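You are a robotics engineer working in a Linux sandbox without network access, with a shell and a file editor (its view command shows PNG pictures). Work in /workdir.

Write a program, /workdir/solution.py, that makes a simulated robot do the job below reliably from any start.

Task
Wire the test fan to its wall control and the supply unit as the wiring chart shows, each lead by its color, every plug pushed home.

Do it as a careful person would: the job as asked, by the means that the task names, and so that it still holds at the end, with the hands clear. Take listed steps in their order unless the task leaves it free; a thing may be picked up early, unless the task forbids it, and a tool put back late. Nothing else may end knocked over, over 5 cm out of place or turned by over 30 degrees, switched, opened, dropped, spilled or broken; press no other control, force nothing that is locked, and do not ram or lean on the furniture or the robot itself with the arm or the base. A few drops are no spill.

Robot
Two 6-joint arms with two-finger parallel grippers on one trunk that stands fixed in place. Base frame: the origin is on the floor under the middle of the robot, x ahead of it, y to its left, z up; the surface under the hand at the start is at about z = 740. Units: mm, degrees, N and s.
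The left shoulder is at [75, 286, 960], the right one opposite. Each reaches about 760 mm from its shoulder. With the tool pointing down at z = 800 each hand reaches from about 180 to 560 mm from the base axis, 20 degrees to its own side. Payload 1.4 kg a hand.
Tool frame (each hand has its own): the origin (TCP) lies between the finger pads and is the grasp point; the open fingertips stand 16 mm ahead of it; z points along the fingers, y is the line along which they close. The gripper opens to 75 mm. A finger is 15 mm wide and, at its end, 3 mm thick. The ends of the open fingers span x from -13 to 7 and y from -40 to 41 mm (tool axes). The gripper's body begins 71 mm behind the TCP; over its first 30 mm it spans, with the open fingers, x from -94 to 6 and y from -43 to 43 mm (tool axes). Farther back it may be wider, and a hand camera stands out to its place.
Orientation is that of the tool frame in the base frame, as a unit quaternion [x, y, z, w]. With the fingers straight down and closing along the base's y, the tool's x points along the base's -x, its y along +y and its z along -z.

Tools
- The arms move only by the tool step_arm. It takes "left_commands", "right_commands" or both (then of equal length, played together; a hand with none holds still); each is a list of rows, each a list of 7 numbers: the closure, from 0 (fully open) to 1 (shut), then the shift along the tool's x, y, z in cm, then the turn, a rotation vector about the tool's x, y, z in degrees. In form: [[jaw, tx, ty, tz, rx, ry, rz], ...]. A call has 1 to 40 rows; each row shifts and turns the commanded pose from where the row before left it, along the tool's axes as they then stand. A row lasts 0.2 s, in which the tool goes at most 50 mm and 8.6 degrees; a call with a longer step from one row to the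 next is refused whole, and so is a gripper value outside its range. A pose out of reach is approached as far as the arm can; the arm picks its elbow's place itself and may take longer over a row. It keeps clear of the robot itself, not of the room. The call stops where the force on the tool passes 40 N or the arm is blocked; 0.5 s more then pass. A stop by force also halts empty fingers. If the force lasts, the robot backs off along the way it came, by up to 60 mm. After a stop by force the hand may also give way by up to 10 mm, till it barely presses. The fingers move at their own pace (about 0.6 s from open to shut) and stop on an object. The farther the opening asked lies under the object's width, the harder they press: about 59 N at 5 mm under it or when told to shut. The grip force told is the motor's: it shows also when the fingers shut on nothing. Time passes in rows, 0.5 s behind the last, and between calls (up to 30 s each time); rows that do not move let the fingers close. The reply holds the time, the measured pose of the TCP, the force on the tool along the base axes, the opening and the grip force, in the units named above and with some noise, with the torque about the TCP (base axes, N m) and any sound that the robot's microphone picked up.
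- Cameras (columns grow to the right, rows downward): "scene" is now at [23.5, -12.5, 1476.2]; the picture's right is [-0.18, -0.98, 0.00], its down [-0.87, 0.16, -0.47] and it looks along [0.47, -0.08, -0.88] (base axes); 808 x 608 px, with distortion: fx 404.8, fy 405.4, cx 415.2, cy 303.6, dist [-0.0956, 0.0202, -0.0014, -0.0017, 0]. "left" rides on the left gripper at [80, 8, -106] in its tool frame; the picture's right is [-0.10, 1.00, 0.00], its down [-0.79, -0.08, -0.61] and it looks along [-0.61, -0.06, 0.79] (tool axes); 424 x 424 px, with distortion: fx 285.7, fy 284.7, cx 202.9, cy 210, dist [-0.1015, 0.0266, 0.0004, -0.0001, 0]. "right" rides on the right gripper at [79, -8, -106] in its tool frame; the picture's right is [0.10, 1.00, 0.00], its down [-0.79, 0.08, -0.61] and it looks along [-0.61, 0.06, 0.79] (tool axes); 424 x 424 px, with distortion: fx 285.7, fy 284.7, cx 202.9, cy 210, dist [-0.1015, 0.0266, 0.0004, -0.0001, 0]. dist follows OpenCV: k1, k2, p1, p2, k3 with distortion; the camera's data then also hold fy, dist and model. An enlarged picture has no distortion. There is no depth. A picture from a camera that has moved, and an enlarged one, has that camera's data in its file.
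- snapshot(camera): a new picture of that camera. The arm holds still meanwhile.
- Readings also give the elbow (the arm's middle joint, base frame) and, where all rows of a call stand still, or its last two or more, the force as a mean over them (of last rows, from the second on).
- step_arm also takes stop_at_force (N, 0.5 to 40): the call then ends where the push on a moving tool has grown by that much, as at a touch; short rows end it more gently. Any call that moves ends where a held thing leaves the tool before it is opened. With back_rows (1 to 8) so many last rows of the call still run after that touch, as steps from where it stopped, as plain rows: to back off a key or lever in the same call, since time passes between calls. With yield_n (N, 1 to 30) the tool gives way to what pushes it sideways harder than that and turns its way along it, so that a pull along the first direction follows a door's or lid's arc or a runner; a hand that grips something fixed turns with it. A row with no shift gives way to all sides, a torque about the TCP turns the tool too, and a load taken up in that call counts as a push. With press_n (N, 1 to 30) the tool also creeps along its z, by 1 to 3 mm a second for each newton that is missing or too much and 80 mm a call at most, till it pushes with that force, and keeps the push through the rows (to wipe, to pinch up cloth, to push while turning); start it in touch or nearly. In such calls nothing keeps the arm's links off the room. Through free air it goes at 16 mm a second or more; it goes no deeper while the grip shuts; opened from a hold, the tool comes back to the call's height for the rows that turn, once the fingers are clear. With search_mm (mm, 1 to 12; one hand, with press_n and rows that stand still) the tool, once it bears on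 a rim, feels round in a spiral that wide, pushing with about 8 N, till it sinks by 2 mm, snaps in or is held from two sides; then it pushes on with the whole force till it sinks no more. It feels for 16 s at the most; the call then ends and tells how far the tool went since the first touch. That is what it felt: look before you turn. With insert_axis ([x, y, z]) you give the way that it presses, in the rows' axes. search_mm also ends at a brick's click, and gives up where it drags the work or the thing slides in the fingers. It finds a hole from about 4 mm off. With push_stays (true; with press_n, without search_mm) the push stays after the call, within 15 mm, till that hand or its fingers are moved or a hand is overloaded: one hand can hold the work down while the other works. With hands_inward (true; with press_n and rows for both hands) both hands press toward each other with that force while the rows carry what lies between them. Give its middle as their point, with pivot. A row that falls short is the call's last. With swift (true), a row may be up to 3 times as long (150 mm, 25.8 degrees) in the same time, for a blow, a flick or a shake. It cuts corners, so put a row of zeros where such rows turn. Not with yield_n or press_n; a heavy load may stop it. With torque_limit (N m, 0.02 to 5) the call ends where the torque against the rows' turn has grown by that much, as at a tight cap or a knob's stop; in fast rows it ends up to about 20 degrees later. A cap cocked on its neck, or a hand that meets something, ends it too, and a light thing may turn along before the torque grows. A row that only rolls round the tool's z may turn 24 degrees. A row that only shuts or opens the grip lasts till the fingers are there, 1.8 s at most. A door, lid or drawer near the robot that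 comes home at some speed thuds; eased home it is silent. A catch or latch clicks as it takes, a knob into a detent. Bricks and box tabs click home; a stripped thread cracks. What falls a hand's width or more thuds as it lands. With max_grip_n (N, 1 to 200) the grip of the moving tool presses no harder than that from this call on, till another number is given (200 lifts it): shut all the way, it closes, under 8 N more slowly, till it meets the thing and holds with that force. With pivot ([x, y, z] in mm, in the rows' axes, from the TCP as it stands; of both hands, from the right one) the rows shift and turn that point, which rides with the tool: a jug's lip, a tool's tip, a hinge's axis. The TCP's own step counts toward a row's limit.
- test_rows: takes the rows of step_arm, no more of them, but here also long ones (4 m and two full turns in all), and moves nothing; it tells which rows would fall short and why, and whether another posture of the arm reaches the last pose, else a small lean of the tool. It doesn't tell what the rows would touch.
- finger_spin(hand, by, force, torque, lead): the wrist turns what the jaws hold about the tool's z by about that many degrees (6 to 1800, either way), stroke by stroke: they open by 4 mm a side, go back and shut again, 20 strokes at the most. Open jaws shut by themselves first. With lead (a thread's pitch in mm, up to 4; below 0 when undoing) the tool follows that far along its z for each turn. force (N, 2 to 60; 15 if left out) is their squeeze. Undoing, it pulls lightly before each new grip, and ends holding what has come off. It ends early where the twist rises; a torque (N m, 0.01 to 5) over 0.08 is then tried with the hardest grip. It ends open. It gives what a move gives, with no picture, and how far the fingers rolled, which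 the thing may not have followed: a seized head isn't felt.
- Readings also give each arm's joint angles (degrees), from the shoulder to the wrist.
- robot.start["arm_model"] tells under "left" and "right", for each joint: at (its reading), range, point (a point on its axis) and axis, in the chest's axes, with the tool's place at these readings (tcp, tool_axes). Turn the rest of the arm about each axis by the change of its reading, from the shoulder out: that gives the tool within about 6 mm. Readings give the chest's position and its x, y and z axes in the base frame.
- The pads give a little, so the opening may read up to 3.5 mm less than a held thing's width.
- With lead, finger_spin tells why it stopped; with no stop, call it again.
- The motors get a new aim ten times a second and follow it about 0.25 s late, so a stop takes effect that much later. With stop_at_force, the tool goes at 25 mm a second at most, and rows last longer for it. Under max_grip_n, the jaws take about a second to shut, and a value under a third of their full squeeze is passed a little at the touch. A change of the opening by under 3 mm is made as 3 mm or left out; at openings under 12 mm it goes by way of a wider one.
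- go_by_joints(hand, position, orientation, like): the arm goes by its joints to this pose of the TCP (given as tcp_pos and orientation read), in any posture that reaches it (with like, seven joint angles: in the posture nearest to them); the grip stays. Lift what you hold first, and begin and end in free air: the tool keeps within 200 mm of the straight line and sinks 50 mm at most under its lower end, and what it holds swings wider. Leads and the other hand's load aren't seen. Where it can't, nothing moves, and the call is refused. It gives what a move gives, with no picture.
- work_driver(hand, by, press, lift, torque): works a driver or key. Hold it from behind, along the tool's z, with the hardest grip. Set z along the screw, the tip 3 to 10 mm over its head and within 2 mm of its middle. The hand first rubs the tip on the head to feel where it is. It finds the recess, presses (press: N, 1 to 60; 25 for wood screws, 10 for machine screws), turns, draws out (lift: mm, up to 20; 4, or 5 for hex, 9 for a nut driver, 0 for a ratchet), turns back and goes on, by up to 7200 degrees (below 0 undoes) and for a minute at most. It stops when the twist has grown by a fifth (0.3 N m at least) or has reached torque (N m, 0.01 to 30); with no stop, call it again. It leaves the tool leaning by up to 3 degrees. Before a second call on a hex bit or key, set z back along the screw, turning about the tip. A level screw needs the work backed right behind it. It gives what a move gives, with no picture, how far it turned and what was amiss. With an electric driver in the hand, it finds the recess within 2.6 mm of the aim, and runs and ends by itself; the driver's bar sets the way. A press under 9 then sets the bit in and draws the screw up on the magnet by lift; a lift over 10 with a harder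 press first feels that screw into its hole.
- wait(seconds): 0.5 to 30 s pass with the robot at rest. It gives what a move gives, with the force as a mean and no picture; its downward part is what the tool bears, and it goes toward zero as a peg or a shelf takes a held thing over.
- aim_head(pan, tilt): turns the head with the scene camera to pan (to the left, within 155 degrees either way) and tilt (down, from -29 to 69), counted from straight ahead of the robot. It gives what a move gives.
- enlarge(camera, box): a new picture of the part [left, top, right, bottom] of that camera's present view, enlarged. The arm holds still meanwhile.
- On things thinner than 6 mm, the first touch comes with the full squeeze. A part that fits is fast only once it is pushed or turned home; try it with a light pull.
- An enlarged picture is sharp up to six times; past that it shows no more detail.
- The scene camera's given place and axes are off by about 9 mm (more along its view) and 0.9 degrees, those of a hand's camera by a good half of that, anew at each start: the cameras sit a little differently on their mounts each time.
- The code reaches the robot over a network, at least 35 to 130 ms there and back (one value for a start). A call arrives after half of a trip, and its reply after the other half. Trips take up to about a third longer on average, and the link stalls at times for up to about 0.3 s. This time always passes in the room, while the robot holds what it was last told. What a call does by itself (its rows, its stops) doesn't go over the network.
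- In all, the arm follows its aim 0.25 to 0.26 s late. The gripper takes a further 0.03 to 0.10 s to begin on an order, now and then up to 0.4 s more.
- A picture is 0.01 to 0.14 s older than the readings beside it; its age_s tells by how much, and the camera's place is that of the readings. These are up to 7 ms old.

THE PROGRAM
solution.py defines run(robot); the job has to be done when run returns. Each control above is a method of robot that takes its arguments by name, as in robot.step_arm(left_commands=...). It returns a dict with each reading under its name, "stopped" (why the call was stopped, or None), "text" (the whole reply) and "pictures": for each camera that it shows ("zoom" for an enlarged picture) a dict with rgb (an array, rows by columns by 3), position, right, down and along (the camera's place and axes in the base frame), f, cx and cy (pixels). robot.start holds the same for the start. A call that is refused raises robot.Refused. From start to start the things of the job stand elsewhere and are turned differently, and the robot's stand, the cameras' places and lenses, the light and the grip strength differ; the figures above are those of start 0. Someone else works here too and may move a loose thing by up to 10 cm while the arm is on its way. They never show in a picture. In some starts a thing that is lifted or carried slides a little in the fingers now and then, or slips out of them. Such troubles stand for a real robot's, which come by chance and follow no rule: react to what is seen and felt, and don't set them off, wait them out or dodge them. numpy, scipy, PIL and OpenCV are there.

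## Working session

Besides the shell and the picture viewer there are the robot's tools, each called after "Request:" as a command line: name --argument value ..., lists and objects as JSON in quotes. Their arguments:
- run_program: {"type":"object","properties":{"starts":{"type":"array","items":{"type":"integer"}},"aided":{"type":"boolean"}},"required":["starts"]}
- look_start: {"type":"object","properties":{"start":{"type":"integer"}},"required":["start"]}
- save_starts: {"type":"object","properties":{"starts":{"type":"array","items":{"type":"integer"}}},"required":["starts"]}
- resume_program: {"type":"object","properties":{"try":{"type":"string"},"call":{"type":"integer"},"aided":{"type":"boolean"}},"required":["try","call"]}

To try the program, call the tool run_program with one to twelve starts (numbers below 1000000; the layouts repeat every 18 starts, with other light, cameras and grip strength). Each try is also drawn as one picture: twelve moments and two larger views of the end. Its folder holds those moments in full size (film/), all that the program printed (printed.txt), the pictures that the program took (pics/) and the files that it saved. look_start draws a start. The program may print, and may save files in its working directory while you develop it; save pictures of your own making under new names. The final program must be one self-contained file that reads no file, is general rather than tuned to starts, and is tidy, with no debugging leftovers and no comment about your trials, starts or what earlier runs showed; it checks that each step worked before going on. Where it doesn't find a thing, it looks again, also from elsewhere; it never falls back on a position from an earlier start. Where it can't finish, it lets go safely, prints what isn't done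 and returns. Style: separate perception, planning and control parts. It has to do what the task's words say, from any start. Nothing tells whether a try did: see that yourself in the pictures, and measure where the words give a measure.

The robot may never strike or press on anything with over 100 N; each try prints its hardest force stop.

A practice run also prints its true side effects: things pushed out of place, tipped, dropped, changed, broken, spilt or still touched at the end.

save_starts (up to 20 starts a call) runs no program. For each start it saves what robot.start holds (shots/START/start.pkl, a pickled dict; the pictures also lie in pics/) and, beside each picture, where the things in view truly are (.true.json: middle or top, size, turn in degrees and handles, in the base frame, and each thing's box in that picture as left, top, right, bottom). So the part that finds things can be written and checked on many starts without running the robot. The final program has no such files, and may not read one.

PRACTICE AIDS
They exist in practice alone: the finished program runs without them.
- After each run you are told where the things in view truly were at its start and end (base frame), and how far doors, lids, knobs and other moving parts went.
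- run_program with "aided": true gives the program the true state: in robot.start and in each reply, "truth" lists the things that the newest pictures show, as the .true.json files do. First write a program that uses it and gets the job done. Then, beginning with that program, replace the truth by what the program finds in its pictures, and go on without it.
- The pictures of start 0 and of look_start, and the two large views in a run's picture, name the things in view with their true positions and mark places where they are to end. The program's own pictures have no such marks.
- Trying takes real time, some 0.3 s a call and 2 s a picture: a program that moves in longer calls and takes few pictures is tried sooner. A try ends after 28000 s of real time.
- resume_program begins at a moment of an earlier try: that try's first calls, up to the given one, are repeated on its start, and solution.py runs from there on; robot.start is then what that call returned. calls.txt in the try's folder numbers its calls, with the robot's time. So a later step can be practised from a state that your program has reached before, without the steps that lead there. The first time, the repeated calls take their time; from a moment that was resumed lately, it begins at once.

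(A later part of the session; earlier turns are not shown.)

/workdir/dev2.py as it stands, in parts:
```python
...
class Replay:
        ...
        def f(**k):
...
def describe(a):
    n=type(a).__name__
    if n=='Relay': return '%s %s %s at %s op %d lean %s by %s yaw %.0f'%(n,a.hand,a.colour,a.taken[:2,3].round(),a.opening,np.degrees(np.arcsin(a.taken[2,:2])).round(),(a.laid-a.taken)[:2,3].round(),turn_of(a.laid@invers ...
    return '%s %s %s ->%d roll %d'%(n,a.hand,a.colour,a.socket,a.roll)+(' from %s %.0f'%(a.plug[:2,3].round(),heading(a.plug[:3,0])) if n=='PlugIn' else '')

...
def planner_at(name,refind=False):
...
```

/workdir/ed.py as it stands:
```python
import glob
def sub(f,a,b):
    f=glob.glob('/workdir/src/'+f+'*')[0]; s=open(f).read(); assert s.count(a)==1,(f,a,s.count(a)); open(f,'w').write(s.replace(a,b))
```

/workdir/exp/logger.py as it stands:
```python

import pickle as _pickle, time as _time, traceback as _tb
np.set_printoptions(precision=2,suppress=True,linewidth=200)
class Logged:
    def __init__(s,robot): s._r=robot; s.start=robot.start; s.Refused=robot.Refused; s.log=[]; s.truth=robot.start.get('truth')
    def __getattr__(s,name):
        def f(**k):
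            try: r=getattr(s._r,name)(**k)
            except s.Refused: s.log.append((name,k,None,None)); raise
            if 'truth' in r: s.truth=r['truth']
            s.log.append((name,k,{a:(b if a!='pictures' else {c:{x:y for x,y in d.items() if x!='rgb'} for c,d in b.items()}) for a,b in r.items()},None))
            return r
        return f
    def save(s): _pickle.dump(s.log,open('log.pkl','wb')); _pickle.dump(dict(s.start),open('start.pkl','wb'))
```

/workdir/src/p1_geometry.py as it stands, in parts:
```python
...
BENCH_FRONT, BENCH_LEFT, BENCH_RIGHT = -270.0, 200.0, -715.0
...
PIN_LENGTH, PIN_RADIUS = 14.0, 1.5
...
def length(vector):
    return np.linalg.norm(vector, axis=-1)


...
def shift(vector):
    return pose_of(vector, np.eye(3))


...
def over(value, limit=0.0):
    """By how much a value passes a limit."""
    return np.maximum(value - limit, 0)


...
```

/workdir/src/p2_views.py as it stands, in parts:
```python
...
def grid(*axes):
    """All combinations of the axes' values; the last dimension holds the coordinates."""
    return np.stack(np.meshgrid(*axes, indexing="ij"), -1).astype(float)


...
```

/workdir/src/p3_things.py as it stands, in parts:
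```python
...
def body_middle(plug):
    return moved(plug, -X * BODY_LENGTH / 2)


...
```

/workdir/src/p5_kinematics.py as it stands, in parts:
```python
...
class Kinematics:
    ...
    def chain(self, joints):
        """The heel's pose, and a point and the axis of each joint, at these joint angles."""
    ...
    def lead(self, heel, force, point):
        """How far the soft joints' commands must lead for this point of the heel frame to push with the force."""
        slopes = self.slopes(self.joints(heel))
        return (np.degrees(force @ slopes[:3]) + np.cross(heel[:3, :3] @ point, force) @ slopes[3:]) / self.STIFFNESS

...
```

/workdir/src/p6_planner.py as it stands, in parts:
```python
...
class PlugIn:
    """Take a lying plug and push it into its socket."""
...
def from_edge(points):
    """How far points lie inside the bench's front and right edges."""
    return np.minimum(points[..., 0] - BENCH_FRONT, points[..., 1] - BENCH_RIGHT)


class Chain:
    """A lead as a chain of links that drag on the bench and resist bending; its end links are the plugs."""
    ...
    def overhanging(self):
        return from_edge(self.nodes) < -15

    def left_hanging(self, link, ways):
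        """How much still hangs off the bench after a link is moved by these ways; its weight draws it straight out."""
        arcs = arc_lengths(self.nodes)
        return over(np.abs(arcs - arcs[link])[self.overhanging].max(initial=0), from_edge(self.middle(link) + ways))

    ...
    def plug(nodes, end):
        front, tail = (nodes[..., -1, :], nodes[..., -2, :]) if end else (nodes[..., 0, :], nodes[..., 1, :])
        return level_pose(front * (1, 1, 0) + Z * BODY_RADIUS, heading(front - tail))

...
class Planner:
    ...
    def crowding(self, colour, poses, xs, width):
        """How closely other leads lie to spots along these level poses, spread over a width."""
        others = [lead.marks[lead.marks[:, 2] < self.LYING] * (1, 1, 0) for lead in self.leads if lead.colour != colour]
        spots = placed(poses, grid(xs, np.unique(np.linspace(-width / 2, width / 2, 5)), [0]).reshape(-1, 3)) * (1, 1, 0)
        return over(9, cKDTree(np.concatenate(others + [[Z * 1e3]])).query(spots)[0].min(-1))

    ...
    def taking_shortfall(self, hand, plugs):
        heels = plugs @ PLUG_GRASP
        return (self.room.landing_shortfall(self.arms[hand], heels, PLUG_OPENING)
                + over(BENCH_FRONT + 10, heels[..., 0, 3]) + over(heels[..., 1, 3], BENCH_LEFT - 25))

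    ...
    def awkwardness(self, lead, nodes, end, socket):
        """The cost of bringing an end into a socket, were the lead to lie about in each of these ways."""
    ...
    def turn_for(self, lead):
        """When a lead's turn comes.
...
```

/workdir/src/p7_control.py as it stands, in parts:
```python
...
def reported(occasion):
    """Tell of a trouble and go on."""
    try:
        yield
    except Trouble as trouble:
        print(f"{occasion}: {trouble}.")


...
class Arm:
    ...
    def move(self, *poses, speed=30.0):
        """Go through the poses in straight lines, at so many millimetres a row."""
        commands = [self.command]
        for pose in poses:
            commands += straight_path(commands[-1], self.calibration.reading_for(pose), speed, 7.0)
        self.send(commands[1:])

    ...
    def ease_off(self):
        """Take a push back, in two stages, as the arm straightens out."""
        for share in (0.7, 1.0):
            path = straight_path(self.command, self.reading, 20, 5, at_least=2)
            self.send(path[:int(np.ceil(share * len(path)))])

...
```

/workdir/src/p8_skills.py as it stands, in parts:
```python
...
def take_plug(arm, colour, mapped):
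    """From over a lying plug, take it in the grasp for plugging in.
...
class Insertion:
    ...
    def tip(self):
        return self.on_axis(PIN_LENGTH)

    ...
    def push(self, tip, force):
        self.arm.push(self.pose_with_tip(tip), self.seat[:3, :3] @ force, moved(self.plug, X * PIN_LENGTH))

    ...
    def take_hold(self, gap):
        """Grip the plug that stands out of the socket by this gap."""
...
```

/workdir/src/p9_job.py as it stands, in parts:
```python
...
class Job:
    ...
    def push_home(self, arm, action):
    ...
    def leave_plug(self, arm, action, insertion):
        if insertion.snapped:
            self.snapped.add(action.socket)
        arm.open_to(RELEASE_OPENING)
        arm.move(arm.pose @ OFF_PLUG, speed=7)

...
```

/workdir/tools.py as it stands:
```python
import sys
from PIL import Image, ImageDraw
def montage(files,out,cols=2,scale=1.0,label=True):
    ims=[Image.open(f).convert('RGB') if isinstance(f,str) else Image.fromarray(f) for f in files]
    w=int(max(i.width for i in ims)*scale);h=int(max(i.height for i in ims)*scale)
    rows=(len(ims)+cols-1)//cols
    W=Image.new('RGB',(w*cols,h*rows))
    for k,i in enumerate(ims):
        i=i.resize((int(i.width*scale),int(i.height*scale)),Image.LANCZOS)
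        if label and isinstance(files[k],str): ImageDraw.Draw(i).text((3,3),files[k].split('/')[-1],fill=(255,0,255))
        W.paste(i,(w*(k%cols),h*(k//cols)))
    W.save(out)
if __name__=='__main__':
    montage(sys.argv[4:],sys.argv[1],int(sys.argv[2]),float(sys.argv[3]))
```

View /workdir/pics/m.png

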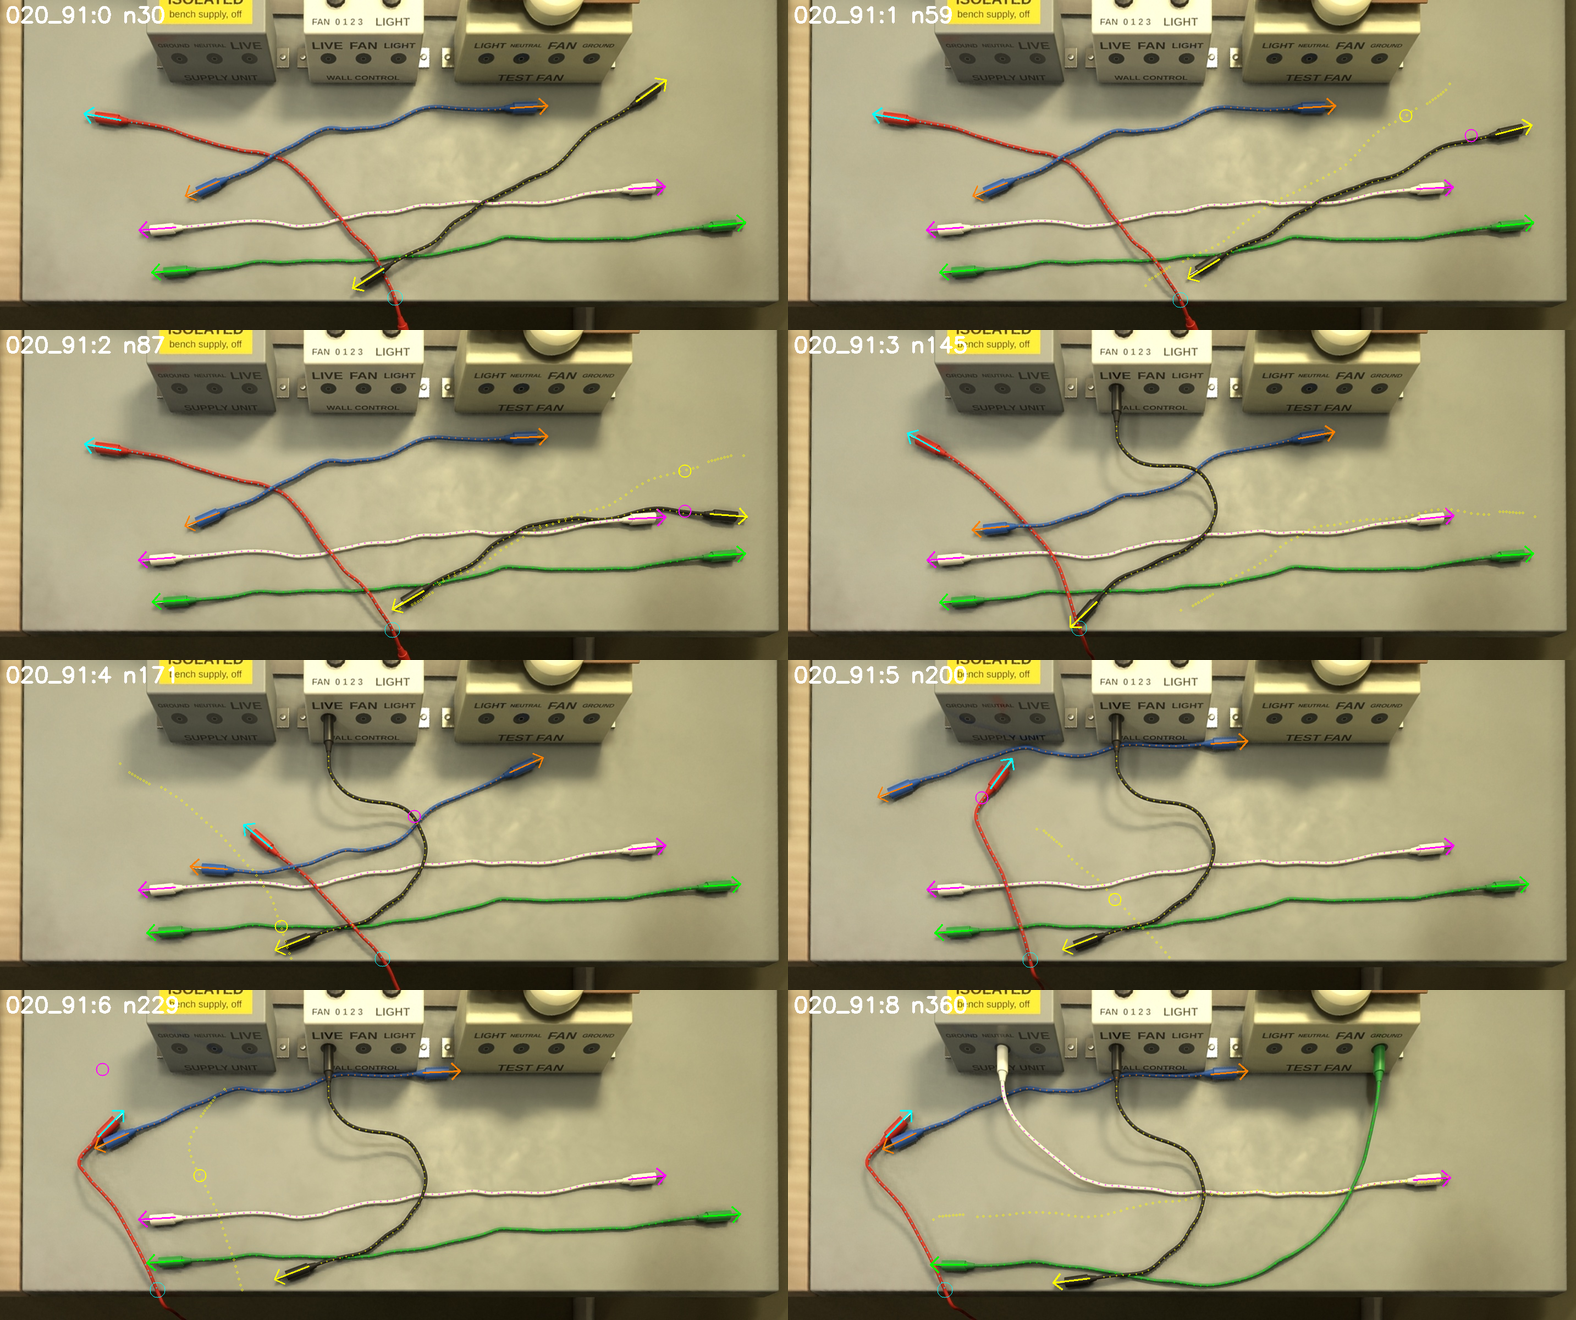

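```bash
cd /workdir && cat > /tmp/e.py <<'EOF'
import sys; sys.path.insert(0,'/workdir')
from ed import sub
# draw back from under a cord
sub('p6','''    """Take a lying plug and push it into its socket."""
    hand: str
    colour: str
    plug: np.ndarray
    socket: int
    roll: float
''','''    """Take a lying plug, draw it so far back from under any cord, and push it into its socket."""
    hand: str
    colour: str
    plug: np.ndarray
    back: float
    socket: int
    roll: float
''')
sub('p6','''                if len(pairs) == 2:
                    cost += 2 * chain.left_hanging(link, way)
''','''                back = 30 * (self.crowding(lead.colour, plug, np.linspace(-1, 1, 5) * PIN_LENGTH, 0) > 2)
                if len(pairs) == 2:
                    cost += 2 * min(chain.left_hanging(link, way), 60)  # plugged in, the lead can't fall
''')
sub('p6','''                    if self.taking_shortfall(hand, plug) == 0:
''','''                    if self.taking_shortfall(hand, plug) + self.taking_shortfall(hand, plug @ shift(-X * back)) == 0:
''')
sub('p6','PlugIn(hand, lead.colour, plug, socket, roll)','PlugIn(hand, lead.colour, plug, back, socket, roll)')
sub('p9','''        take_plug(arm, action.colour, action.plug)
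''','''        take_plug(arm, action.colour, action.plug)
        if action.back:
            arm.move(shift(Z * 5) @ arm.pose, shift(Z * 5 - action.back * action.plug[:3, 0]) @ arm.pose, speed=7)
''')
# overhang
sub('p6','''        self.best_rolls = {}
''','''        self.best_rolls, self.chains = {}, {lead.colour: Chain(lead) for lead in leads}
''')
sub('p6','''    def mess(self, lead, nodes):
''','''    def from_brink(self, lead, nodes):
        """How far the nearest of these nodes is from where another lead runs off the bench."""
        brinks = [chain.nodes[from_edge(chain.nodes) < 70] for colour, chain in self.chains.items()
                  if colour != lead.colour and chain.overhanging.any()]
        return cKDTree(np.concatenate(brinks + [[Z * 1e3]])).query(nodes)[0].min(-1)

    def mess(self, lead, nodes):
''')
sub('p6','''        """The cost of a lead's loose plugs lying near an edge or the units, and of its cord lying over other plugs."""''',
'''        """The cost of a lead's loose plugs lying near an edge or the units, and of its getting in other leads' way."""''')
sub('p6','''            cost += over(22, length(nodes - body_middle(plug)).min(1))
        return cost
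''','''            cost += over(22, length(nodes - body_middle(plug)).min(1))
        return cost + 2 * over(70, self.from_brink(lead, nodes))
''')
sub('p6','''        moves = grid(np.arange(-125, 126, 25), np.arange(-160, 161, 40), [0], np.arange(-125, 126, 25)).reshape(-1, 4)
''','''        inward = np.arange(-125, 126, 25) + 100 * chain.overhanging.any()
        moves = grid(inward, np.arange(-160, 161, 40), [0], np.arange(-125, 126, 25)).reshape(-1, 4)
''')
sub('p6','''        chain = Chain(lead)
        brinks = np.concatenate([other.nodes[other.overhanging] for other in map(Chain, self.leads)])
        at_risk = len(lead.loose) == 2 and np.any(length(brinks[:, None] - chain.nodes[[0, -1]]) < 115)
        if from_edge(chain.nodes[[0, -1]]).min() < 10:
''','''        ends = self.chains[lead.colour].nodes[[0, 1, -2, -1]]
        at_risk = len(lead.loose) == 2 and self.from_brink(lead, ends) < 25
        if from_edge(ends).min() < 10:
''')
sub('p6','chain, detour = Chain(lead), self.RELAY_COST','chain, detour = self.chains[lead.colour], self.RELAY_COST')
# pull a jammed plug out again
sub('p6','if gap and self.tried[PushHome, socket] < 5:','if gap and self.tried[PushHome, socket] < 8:')
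sub('p6','cost = (3 + 6 * self.tried[PushHome, socket]) *','cost = (3 + 6 * min(self.tried[PushHome, socket], 2)) *')
sub('p8','''    def attempt(self, *steps):''','''    def pull_out(self):
        """Pull harder and harder till the socket lets the plug go; tells whether it did."""
        for force in (self.FEELING_FORCE, *self.PUSHES[:5]):
            if self.tip[0] > -5:
                self.push(X * (self.tip[0] - 4), -X * force)
        self.arm.ease_off()
        return self.tip[0] < 0

    def attempt(self, *steps):''')
sub('p9','''        try:
            insertion.take_hold(action.gap)
            insertion.attempt(insertion.press_home)
        finally:
            self.leave_plug(arm, action, insertion)
''','''        with reported(f"At socket {action.socket + 1}"):
            insertion.take_hold(action.gap)
            insertion.attempt(insertion.press_home)
            jammed = not insertion.snapped and action.gap >= self.SEEN_OUT
            if jammed and self.history.tried[PushHome, action.socket] % 3 == 2 and insertion.pull_out():
                return
        self.leave_plug(arm, action, insertion)
''')
sub('p9','''    def push_home(self, arm, action):
''','''    def push_home(self, arm, action):
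        """A plug that jams time after time may have a cord behind it; it is taken out for a fresh start."""
''')
EOF
python3 /tmp/e.py; cat exp/v_plan.py | head -30; python3 exp/v_plan.py 020_91:0 020_91:1 020_91:3 020_91:4 020_91:5 020_109:5
```

```text
# python3 exp/v_plan.py 016_15:8 ...: planned action with predicted shape, and the headings each arm can pick
exec(open('/workdir/dev2.py').read())
ims=[]
for name in sys.argv[1:]:
    P,v=planner_at(name,True); t=time.time(); A=[]
    for a in P.actions():
        if P.whole_route(a) is not None: A.append(a)
        if len(A)==2: break
    print(name,'%.1fs'%(time.time()-t),[describe(a) for a in A]); im=draw_leads(v,P.leads)
    if os.environ.get('FAN'):
        G=grid(np.arange(-240,-20,50),np.arange(-650,151,50),[6],np.arange(0,360,10))
        for h,c,r in(('left',(255,255,255),22),('right',(0,0,0),14)):
            if h not in P.arms: continue
            ok=P.taking_shortfall(h,level_pose(G[...,:3],G[...,3]))==0
            for g in G[ok]: cv2.line(im,*map(tuple,np.int32(v.project([g[:3]+(r-7)*level_way(g[3]),g[:3]+r*level_way(g[3])]))),c,1)
    for a in A[:1]:
        lead=[l for l in P.leads if l.colour==a.colour][0]; ch=Chain(lead)
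        if isinstance(a,Relay):
            link=np.argmin([length((ch.middle(i)-a.taken[:3,3])[:2]) for i in range(len(ch.nodes)-1)]); M=a.laid@inverse(a.taken)
            N=ch.dragged(link,(moved(M,ch.middle(link))-ch.middle(link))[None],turn_of(M)[2:])[0]
            cv2.polylines(im,[np.int32(v.project(N))],False,(255,0,255),3); dots(im,v.project(a.taken[:3,3]),(255,255,0),12); dots(im,v.project(a.laid[:3,3]),(255,0,255),12)
        elif isinstance(a,PlugIn): dots(im,v.project(a.plug[:3,3]),(0,255,0),25)
    ims.append(label(im,name,1))
montage(ims,'/workdir/pics/m.png',2,.68)
020_91:0 0.7s ['Relay left black at [-179. -311.] op 17 lean [-15.   0.] by [53. 80.] yaw -50', 'Relay left black at [-179. -311.] op 17 lean [-15.   0.] by [29. 39.] yaw -75']
020_91:1 0.6s ['Relay left red at [-253. -239.] op 17 lean [ 0. 12.] by [102.  -2.] yaw 25', 'Relay left red at [-253. -239.] op 17 lean [ 0. 12.] by [102. -42.] yaw 25']
020_91:3 0.5s ['Relay right red at [-223. -111.] op 17 lean [0. 6.] by [ 184. -121.] yaw 125', 'Relay right red at [-223. -111.] op 17 lean [0. 6.] by [159. -41.] yaw 125']
020_91:4 0.4s ['Relay left red at [-190. -166.] op 17 lean [0. 0.] by [123. 161.] yaw 25', 'PlugIn left red ->4 roll 10 from [-113.  -77.] 50']
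020_91:5 0.4s ['Relay left red at [-125.  -12.] op 17 lean [0. 0.] by [179.  78.] yaw 75', 'Relay left red at [-125.  -12.] op 17 lean [0. 0.] by [179. 118.] yaw 75']
020_109:5 0.8s ['Relay left blue at [-172. -103.] op 17 lean [0. 0.] by [78. 81.] yaw -25', 'Relay right blue at [ -53. -333.] op 17 lean [ 0. -6.] by [-75. -80.] yaw -0']
```

View /workdir/pics/m.png

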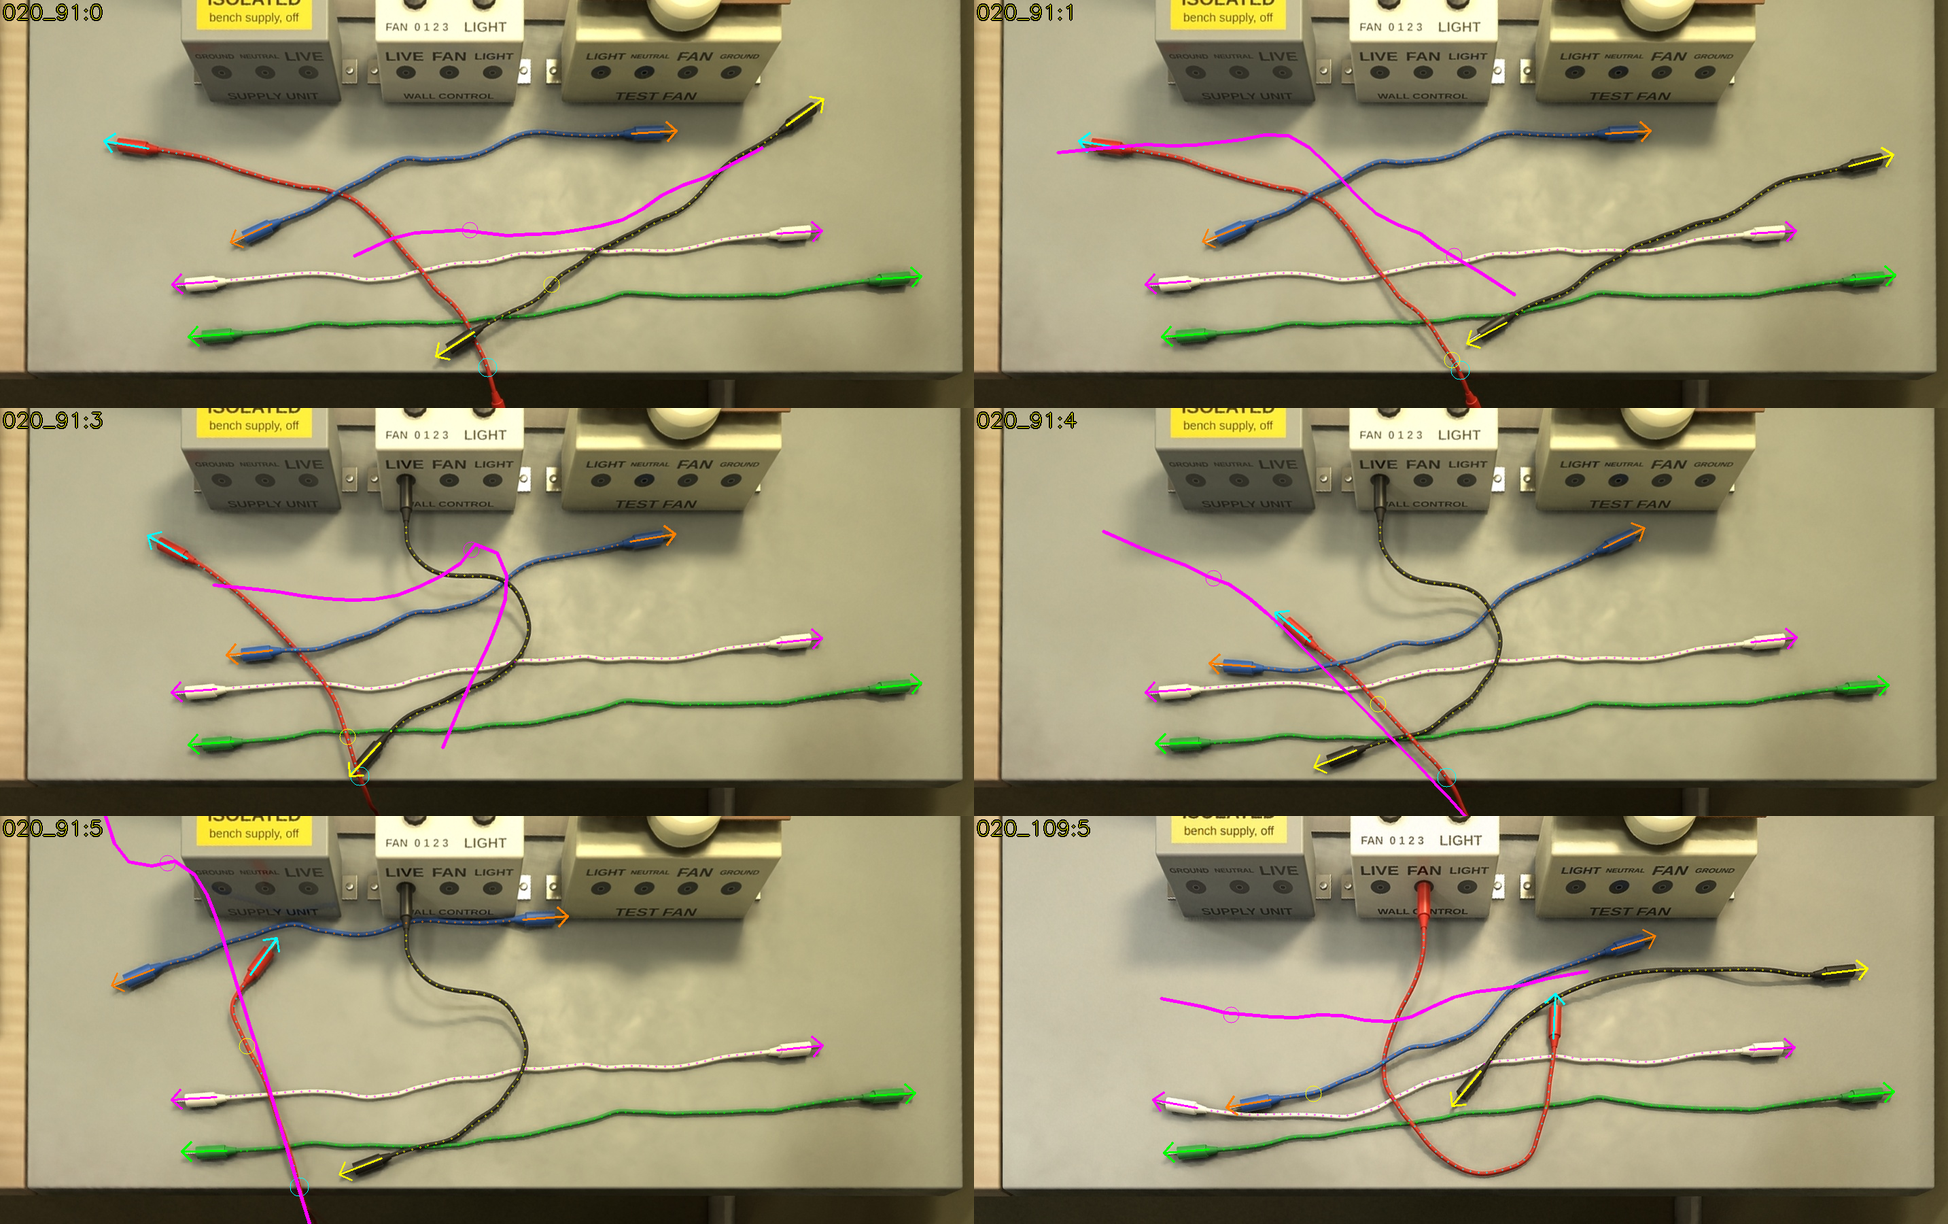

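```bash
cd /workdir && cat > /tmp/e.py <<'EOF'
import sys; sys.path.insert(0,'/workdir')
from ed import sub
sub('p6','''                    cost += 2 * min(chain.left_hanging(link, way), 60)  # plugged in, the lead can't fall
                    cost += self.LATER * self.awkwardness(lead, nodes, 1 - end, pairs[1 - end])[0] + self.mess(lead, nodes)[0]
''','''                    rest = self.LATER * self.awkwardness(lead, nodes, 1 - end, pairs[1 - end]) + self.mess(lead, nodes)
                    cost += min(rest[0] + 2 * chain.left_hanging(link, way), 300)  # plugged in, the lead can't fall
''')
sub('p6','usable = (laid[:, 0, 3] > BENCH_FRONT + 25) & (length(moves) > 45)','usable = (laid[:, 0, 3] > BENCH_FRONT + 25) & (laid[:, 0, 3] < 0) & (length(moves) > 45)')
EOF
python3 /tmp/e.py; cat > exp/t_cost.py <<'EOF'
# python3 exp/t_cost.py colour 020_91:1 ...: best plug-in and relay with costs
exec(open('/workdir/dev2.py').read())
for name in sys.argv[2:]:
    P,v=planner_at(name); l=[l for l in P.leads if l.colour==sys.argv[1]][0]; ch=P.chains[l.colour]
    print(name,{x.colour:P.turn_for(x) for x in P.leads})
    for f in(P.plug_ins,P.relays):
        for c,a in sorted(f(l,ch),key=lambda o:o[0])[:2]: print('   %.0f'%c,describe(a),getattr(a,'back',''))
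EOF
python3 exp/t_cost.py red 020_91:1 020_91:2 020_91:3 020_91:4 020_91:5 020_91:6 020_109:2 020_109:5 020_94:8
```

```text
020_91:1 {'red': np.int64(-1), 'green': np.int64(4), 'blue': np.int64(0), 'white': np.int64(3), 'black': np.int64(1)}
   311 PlugIn left red ->4 roll 10 from [-44. 111.] 81 0
   312 PlugIn left red ->4 roll 0 from [-44. 111.] 81 0
   74 Relay left red at [-253. -239.] op 17 lean [ 0. 12.] by [102.  -1.] yaw 25 
   88 Relay left red at [-253. -239.] op 17 lean [ 0. 12.] by [102. -41.] yaw 25 
020_91:2 {'red': np.int64(-1), 'green': np.int64(4), 'blue': np.int64(0), 'white': np.int64(3), 'black': np.int64(1)}
   311 PlugIn left red ->4 roll 10 from [-44. 111.] 81 0
   312 PlugIn left red ->4 roll 0 from [-44. 111.] 81 0
   128 Relay right red at [-145. -152.] op 17 lean [0. 0.] by [108.  -1.] yaw 100 
   135 Relay right red at [-198. -194.] op 17 lean [0. 0.] by [ 103. -115.] yaw -125 
020_91:3 {'red': np.int64(-1), 'green': np.int64(4), 'blue': np.int64(0), 'white': np.int64(3), 'black': np.int64(1)}
   308 PlugIn left red ->4 roll 10 from [-36.  71.] 60 0
   309 PlugIn left red ->4 roll 0 from [-36.  71.] 60 0
   415 Relay right red at [-223. -110.] op 17 lean [0. 6.] by [ 183. -121.] yaw 125 
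   422 Relay right red at [-223. -110.] op 17 lean [0. 6.] by [158. -41.] yaw 125 
020_91:4 {'red': np.int64(-1), 'green': np.int64(4), 'blue': np.int64(0), 'white': np.int64(3), 'black': np.int64(1)}
   307 PlugIn left red ->4 roll 10 from [-112.  -78.] 50 0
   307 PlugIn right red ->4 roll -20 from [-112.  -78.] 50 0
   717 Relay left red at [-190. -166.] op 17 lean [0. 0.] by [123. 161.] yaw 25 
   748 Relay left red at [-190. -166.] op 17 lean [0. 0.] by [121. 162.] yaw 50 
020_91:5 {'red': np.int64(-1), 'green': np.int64(4), 'blue': np.int64(0), 'white': np.int64(3), 'black': np.int64(1)}
   306 PlugIn left red ->4 roll 10 from [-35. -35.] -36 0
   307 PlugIn left red ->4 roll 0 from [-35. -35.] -36 0
   851 Relay left red at [-125.  -12.] op 17 lean [0. 0.] by [104. 118.] yaw 75 
   866 Relay left red at [-125.  -12.] op 17 lean [0. 0.] by [104.  78.] yaw 75 
020_91:6 {'red': np.int64(-1), 'green': np.int64(-2), 'blue': np.int64(0), 'white': np.int64(3), 'black': np.int64(1)}
   432 PlugIn left red ->4 roll 10 from [-60.  88.] -44 0
   433 PlugIn left red ->4 roll 0 from [-60.  88.] -44 0
   740 Relay left red at [-177.   82.] op 17 lean [0. 0.] by [177. 166.] yaw -100 
   799 Relay left red at [-177.   82.] op 17 lean [0. 0.] by [175. 165.] yaw -75 
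020_109:2 {'red': np.int64(-1), 'green': np.int64(4), 'blue': np.int64(0), 'white': np.int64(3), 'black': np.int64(1)}
   309 PlugIn left red ->4 roll 0 from [-44. 112.] 81 0
   310 PlugIn left red ->4 roll 10 from [-44. 112.] 81 0
   69 Relay right red at [-232. -226.] op 17 lean [0. 6.] by [83.  2.] yaw 125 
   71 Relay right red at [-232. -226.] op 17 lean [0. 6.] by [108.   2.] yaw 125 
020_109:5 {'red': np.int64(2), 'green': np.int64(4), 'blue': np.int64(0), 'white': np.int64(3), 'black': np.int64(1)}
   22 Relay left red at [-111. -339.] op 24 lean [-30.  -8.] by [ -1. -41.] yaw -25 
   31 Relay right red at [-111. -339.] op 24 lean [0. 0.] by [-103.  -81.] yaw -75 
020_94:8 {'red': np.int64(2), 'green': np.int64(4), 'blue': np.int64(0), 'white': np.int64(3), 'black': np.int64(1)}
   113 PlugIn right red ->4 roll 0 from [-142.   -1.] 67 0
   115 PlugIn right red ->4 roll -10 from [-142.   -1.] 67 0
   44 Relay right red at [-161. -419.] op 17 lean [0. 0.] by [ 52. -39.] yaw 25 
   45 Relay right red at [-161. -419.] op 17 lean [0. 0.] by [ 77. -39.] yaw 25 
```

```bash
cd /workdir && cat mk.sh exp/short.py; timeout 500 python3 exp/t_plan.py 1 2>&1 | tail -25; ./mk.sh exp/short.py && python3 -c "import ast;ast.parse(open('solution.py').read())"; cat rp.py; timeout 100 python3 rp.py runs/020_start95 2>&1 | head -12; df -h /workdir | tail -1; du -sh runs
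```

```text
#!/bin/sh
# mk.sh [final]: build solution.py
cd /workdir; if [ "$1" = final ]; then cat src/p*.py > solution.py; else cat src/p*.py exp/logger.py exp/hooks.py $1 > solution.py; fi; python3 -m py_compile solution.py; python3 -m pyflakes solution.py 2>/dev/null
Job.MOST_ACTIONS=34
== 1
    left black at [-178. -313.] op 17 lean [-15.   0.] by [31. -1.] yaw -75 link 11 15
    right red at [-193. -207.] op 17 lean [0. 0.] by [  78. -110.] yaw -125 link 14 19
   r4  right red at [-120. -407.] op 17 lean [0. 0.] by [ 4. -3.] yaw 50 link 12 19
   r8  right blue at [ -32. -323.] op 17 lean [  0. -12.] by [-52.   1.] yaw -25 link 13 16
   l6 r5 r3 r2 r7 r1 r0 r9  3s
# python3 rp.py run_dir [stop]: replay with hooks
exec(open('/workdir/dev2.py').read()); exec(open('/workdir/exp/logger.py').read()); exec(open('/workdir/exp/hooks.py').read())
with suppress(Replay.End): run(Replay(sys.argv[1],int(sys.argv[2]) if sys.argv[2:] else None))
/dev/vda        252G   11G   71G  14% /
8.7G	runs
```

```bash
cd /workdir && cp -r runs/020_start95/cases.pkl /tmp/c.pkl; cp runs/020_start95/surveys.pkl /tmp/s.pkl; timeout 200 python3 -u rp.py runs/020_start95 26 2>&1 | head -12; cp /tmp/c.pkl runs/020_start95/cases.pkl; cp /tmp/s.pkl runs/020_start95/surveys.pkl
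```

```text
   7 learn 0.5 [ 18.6 -42.6   6.1] [-6.  -0.5  2.3]
   10 learn 0.5 [-0.2 -2.8  4.2] [-0.4  1.  -0.1]
   13 learn 0.5 [-0.7  0.2 -6.9] [ 0.4 -0.2  0. ]
   17 learn 0.5 [ 21.  -33.6   4.8] [-0.7  0.7  1. ]
   20 learn 0.5 [ 1.   2.3 -0.5] [0.  1.  0.2]
   23 learn 0.5 [ 2.8 -5.1  3.7] [-0.6  1.5 -0.3]
```

```bash
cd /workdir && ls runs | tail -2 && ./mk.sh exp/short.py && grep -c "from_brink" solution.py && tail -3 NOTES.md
```

```text
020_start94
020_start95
```

```bash
cd /workdir; ./mk.sh exp/short.py; grep -c "from_brink" solution.py; tail -2 solution.py
```

```text
3
_wrap(Job,'check_sockets',after=lambda r,j:print('   gaps',' '.join('-' if g is None else '%.1f'%g for g in _G.values())))
Job.MOST_ACTIONS=34
```

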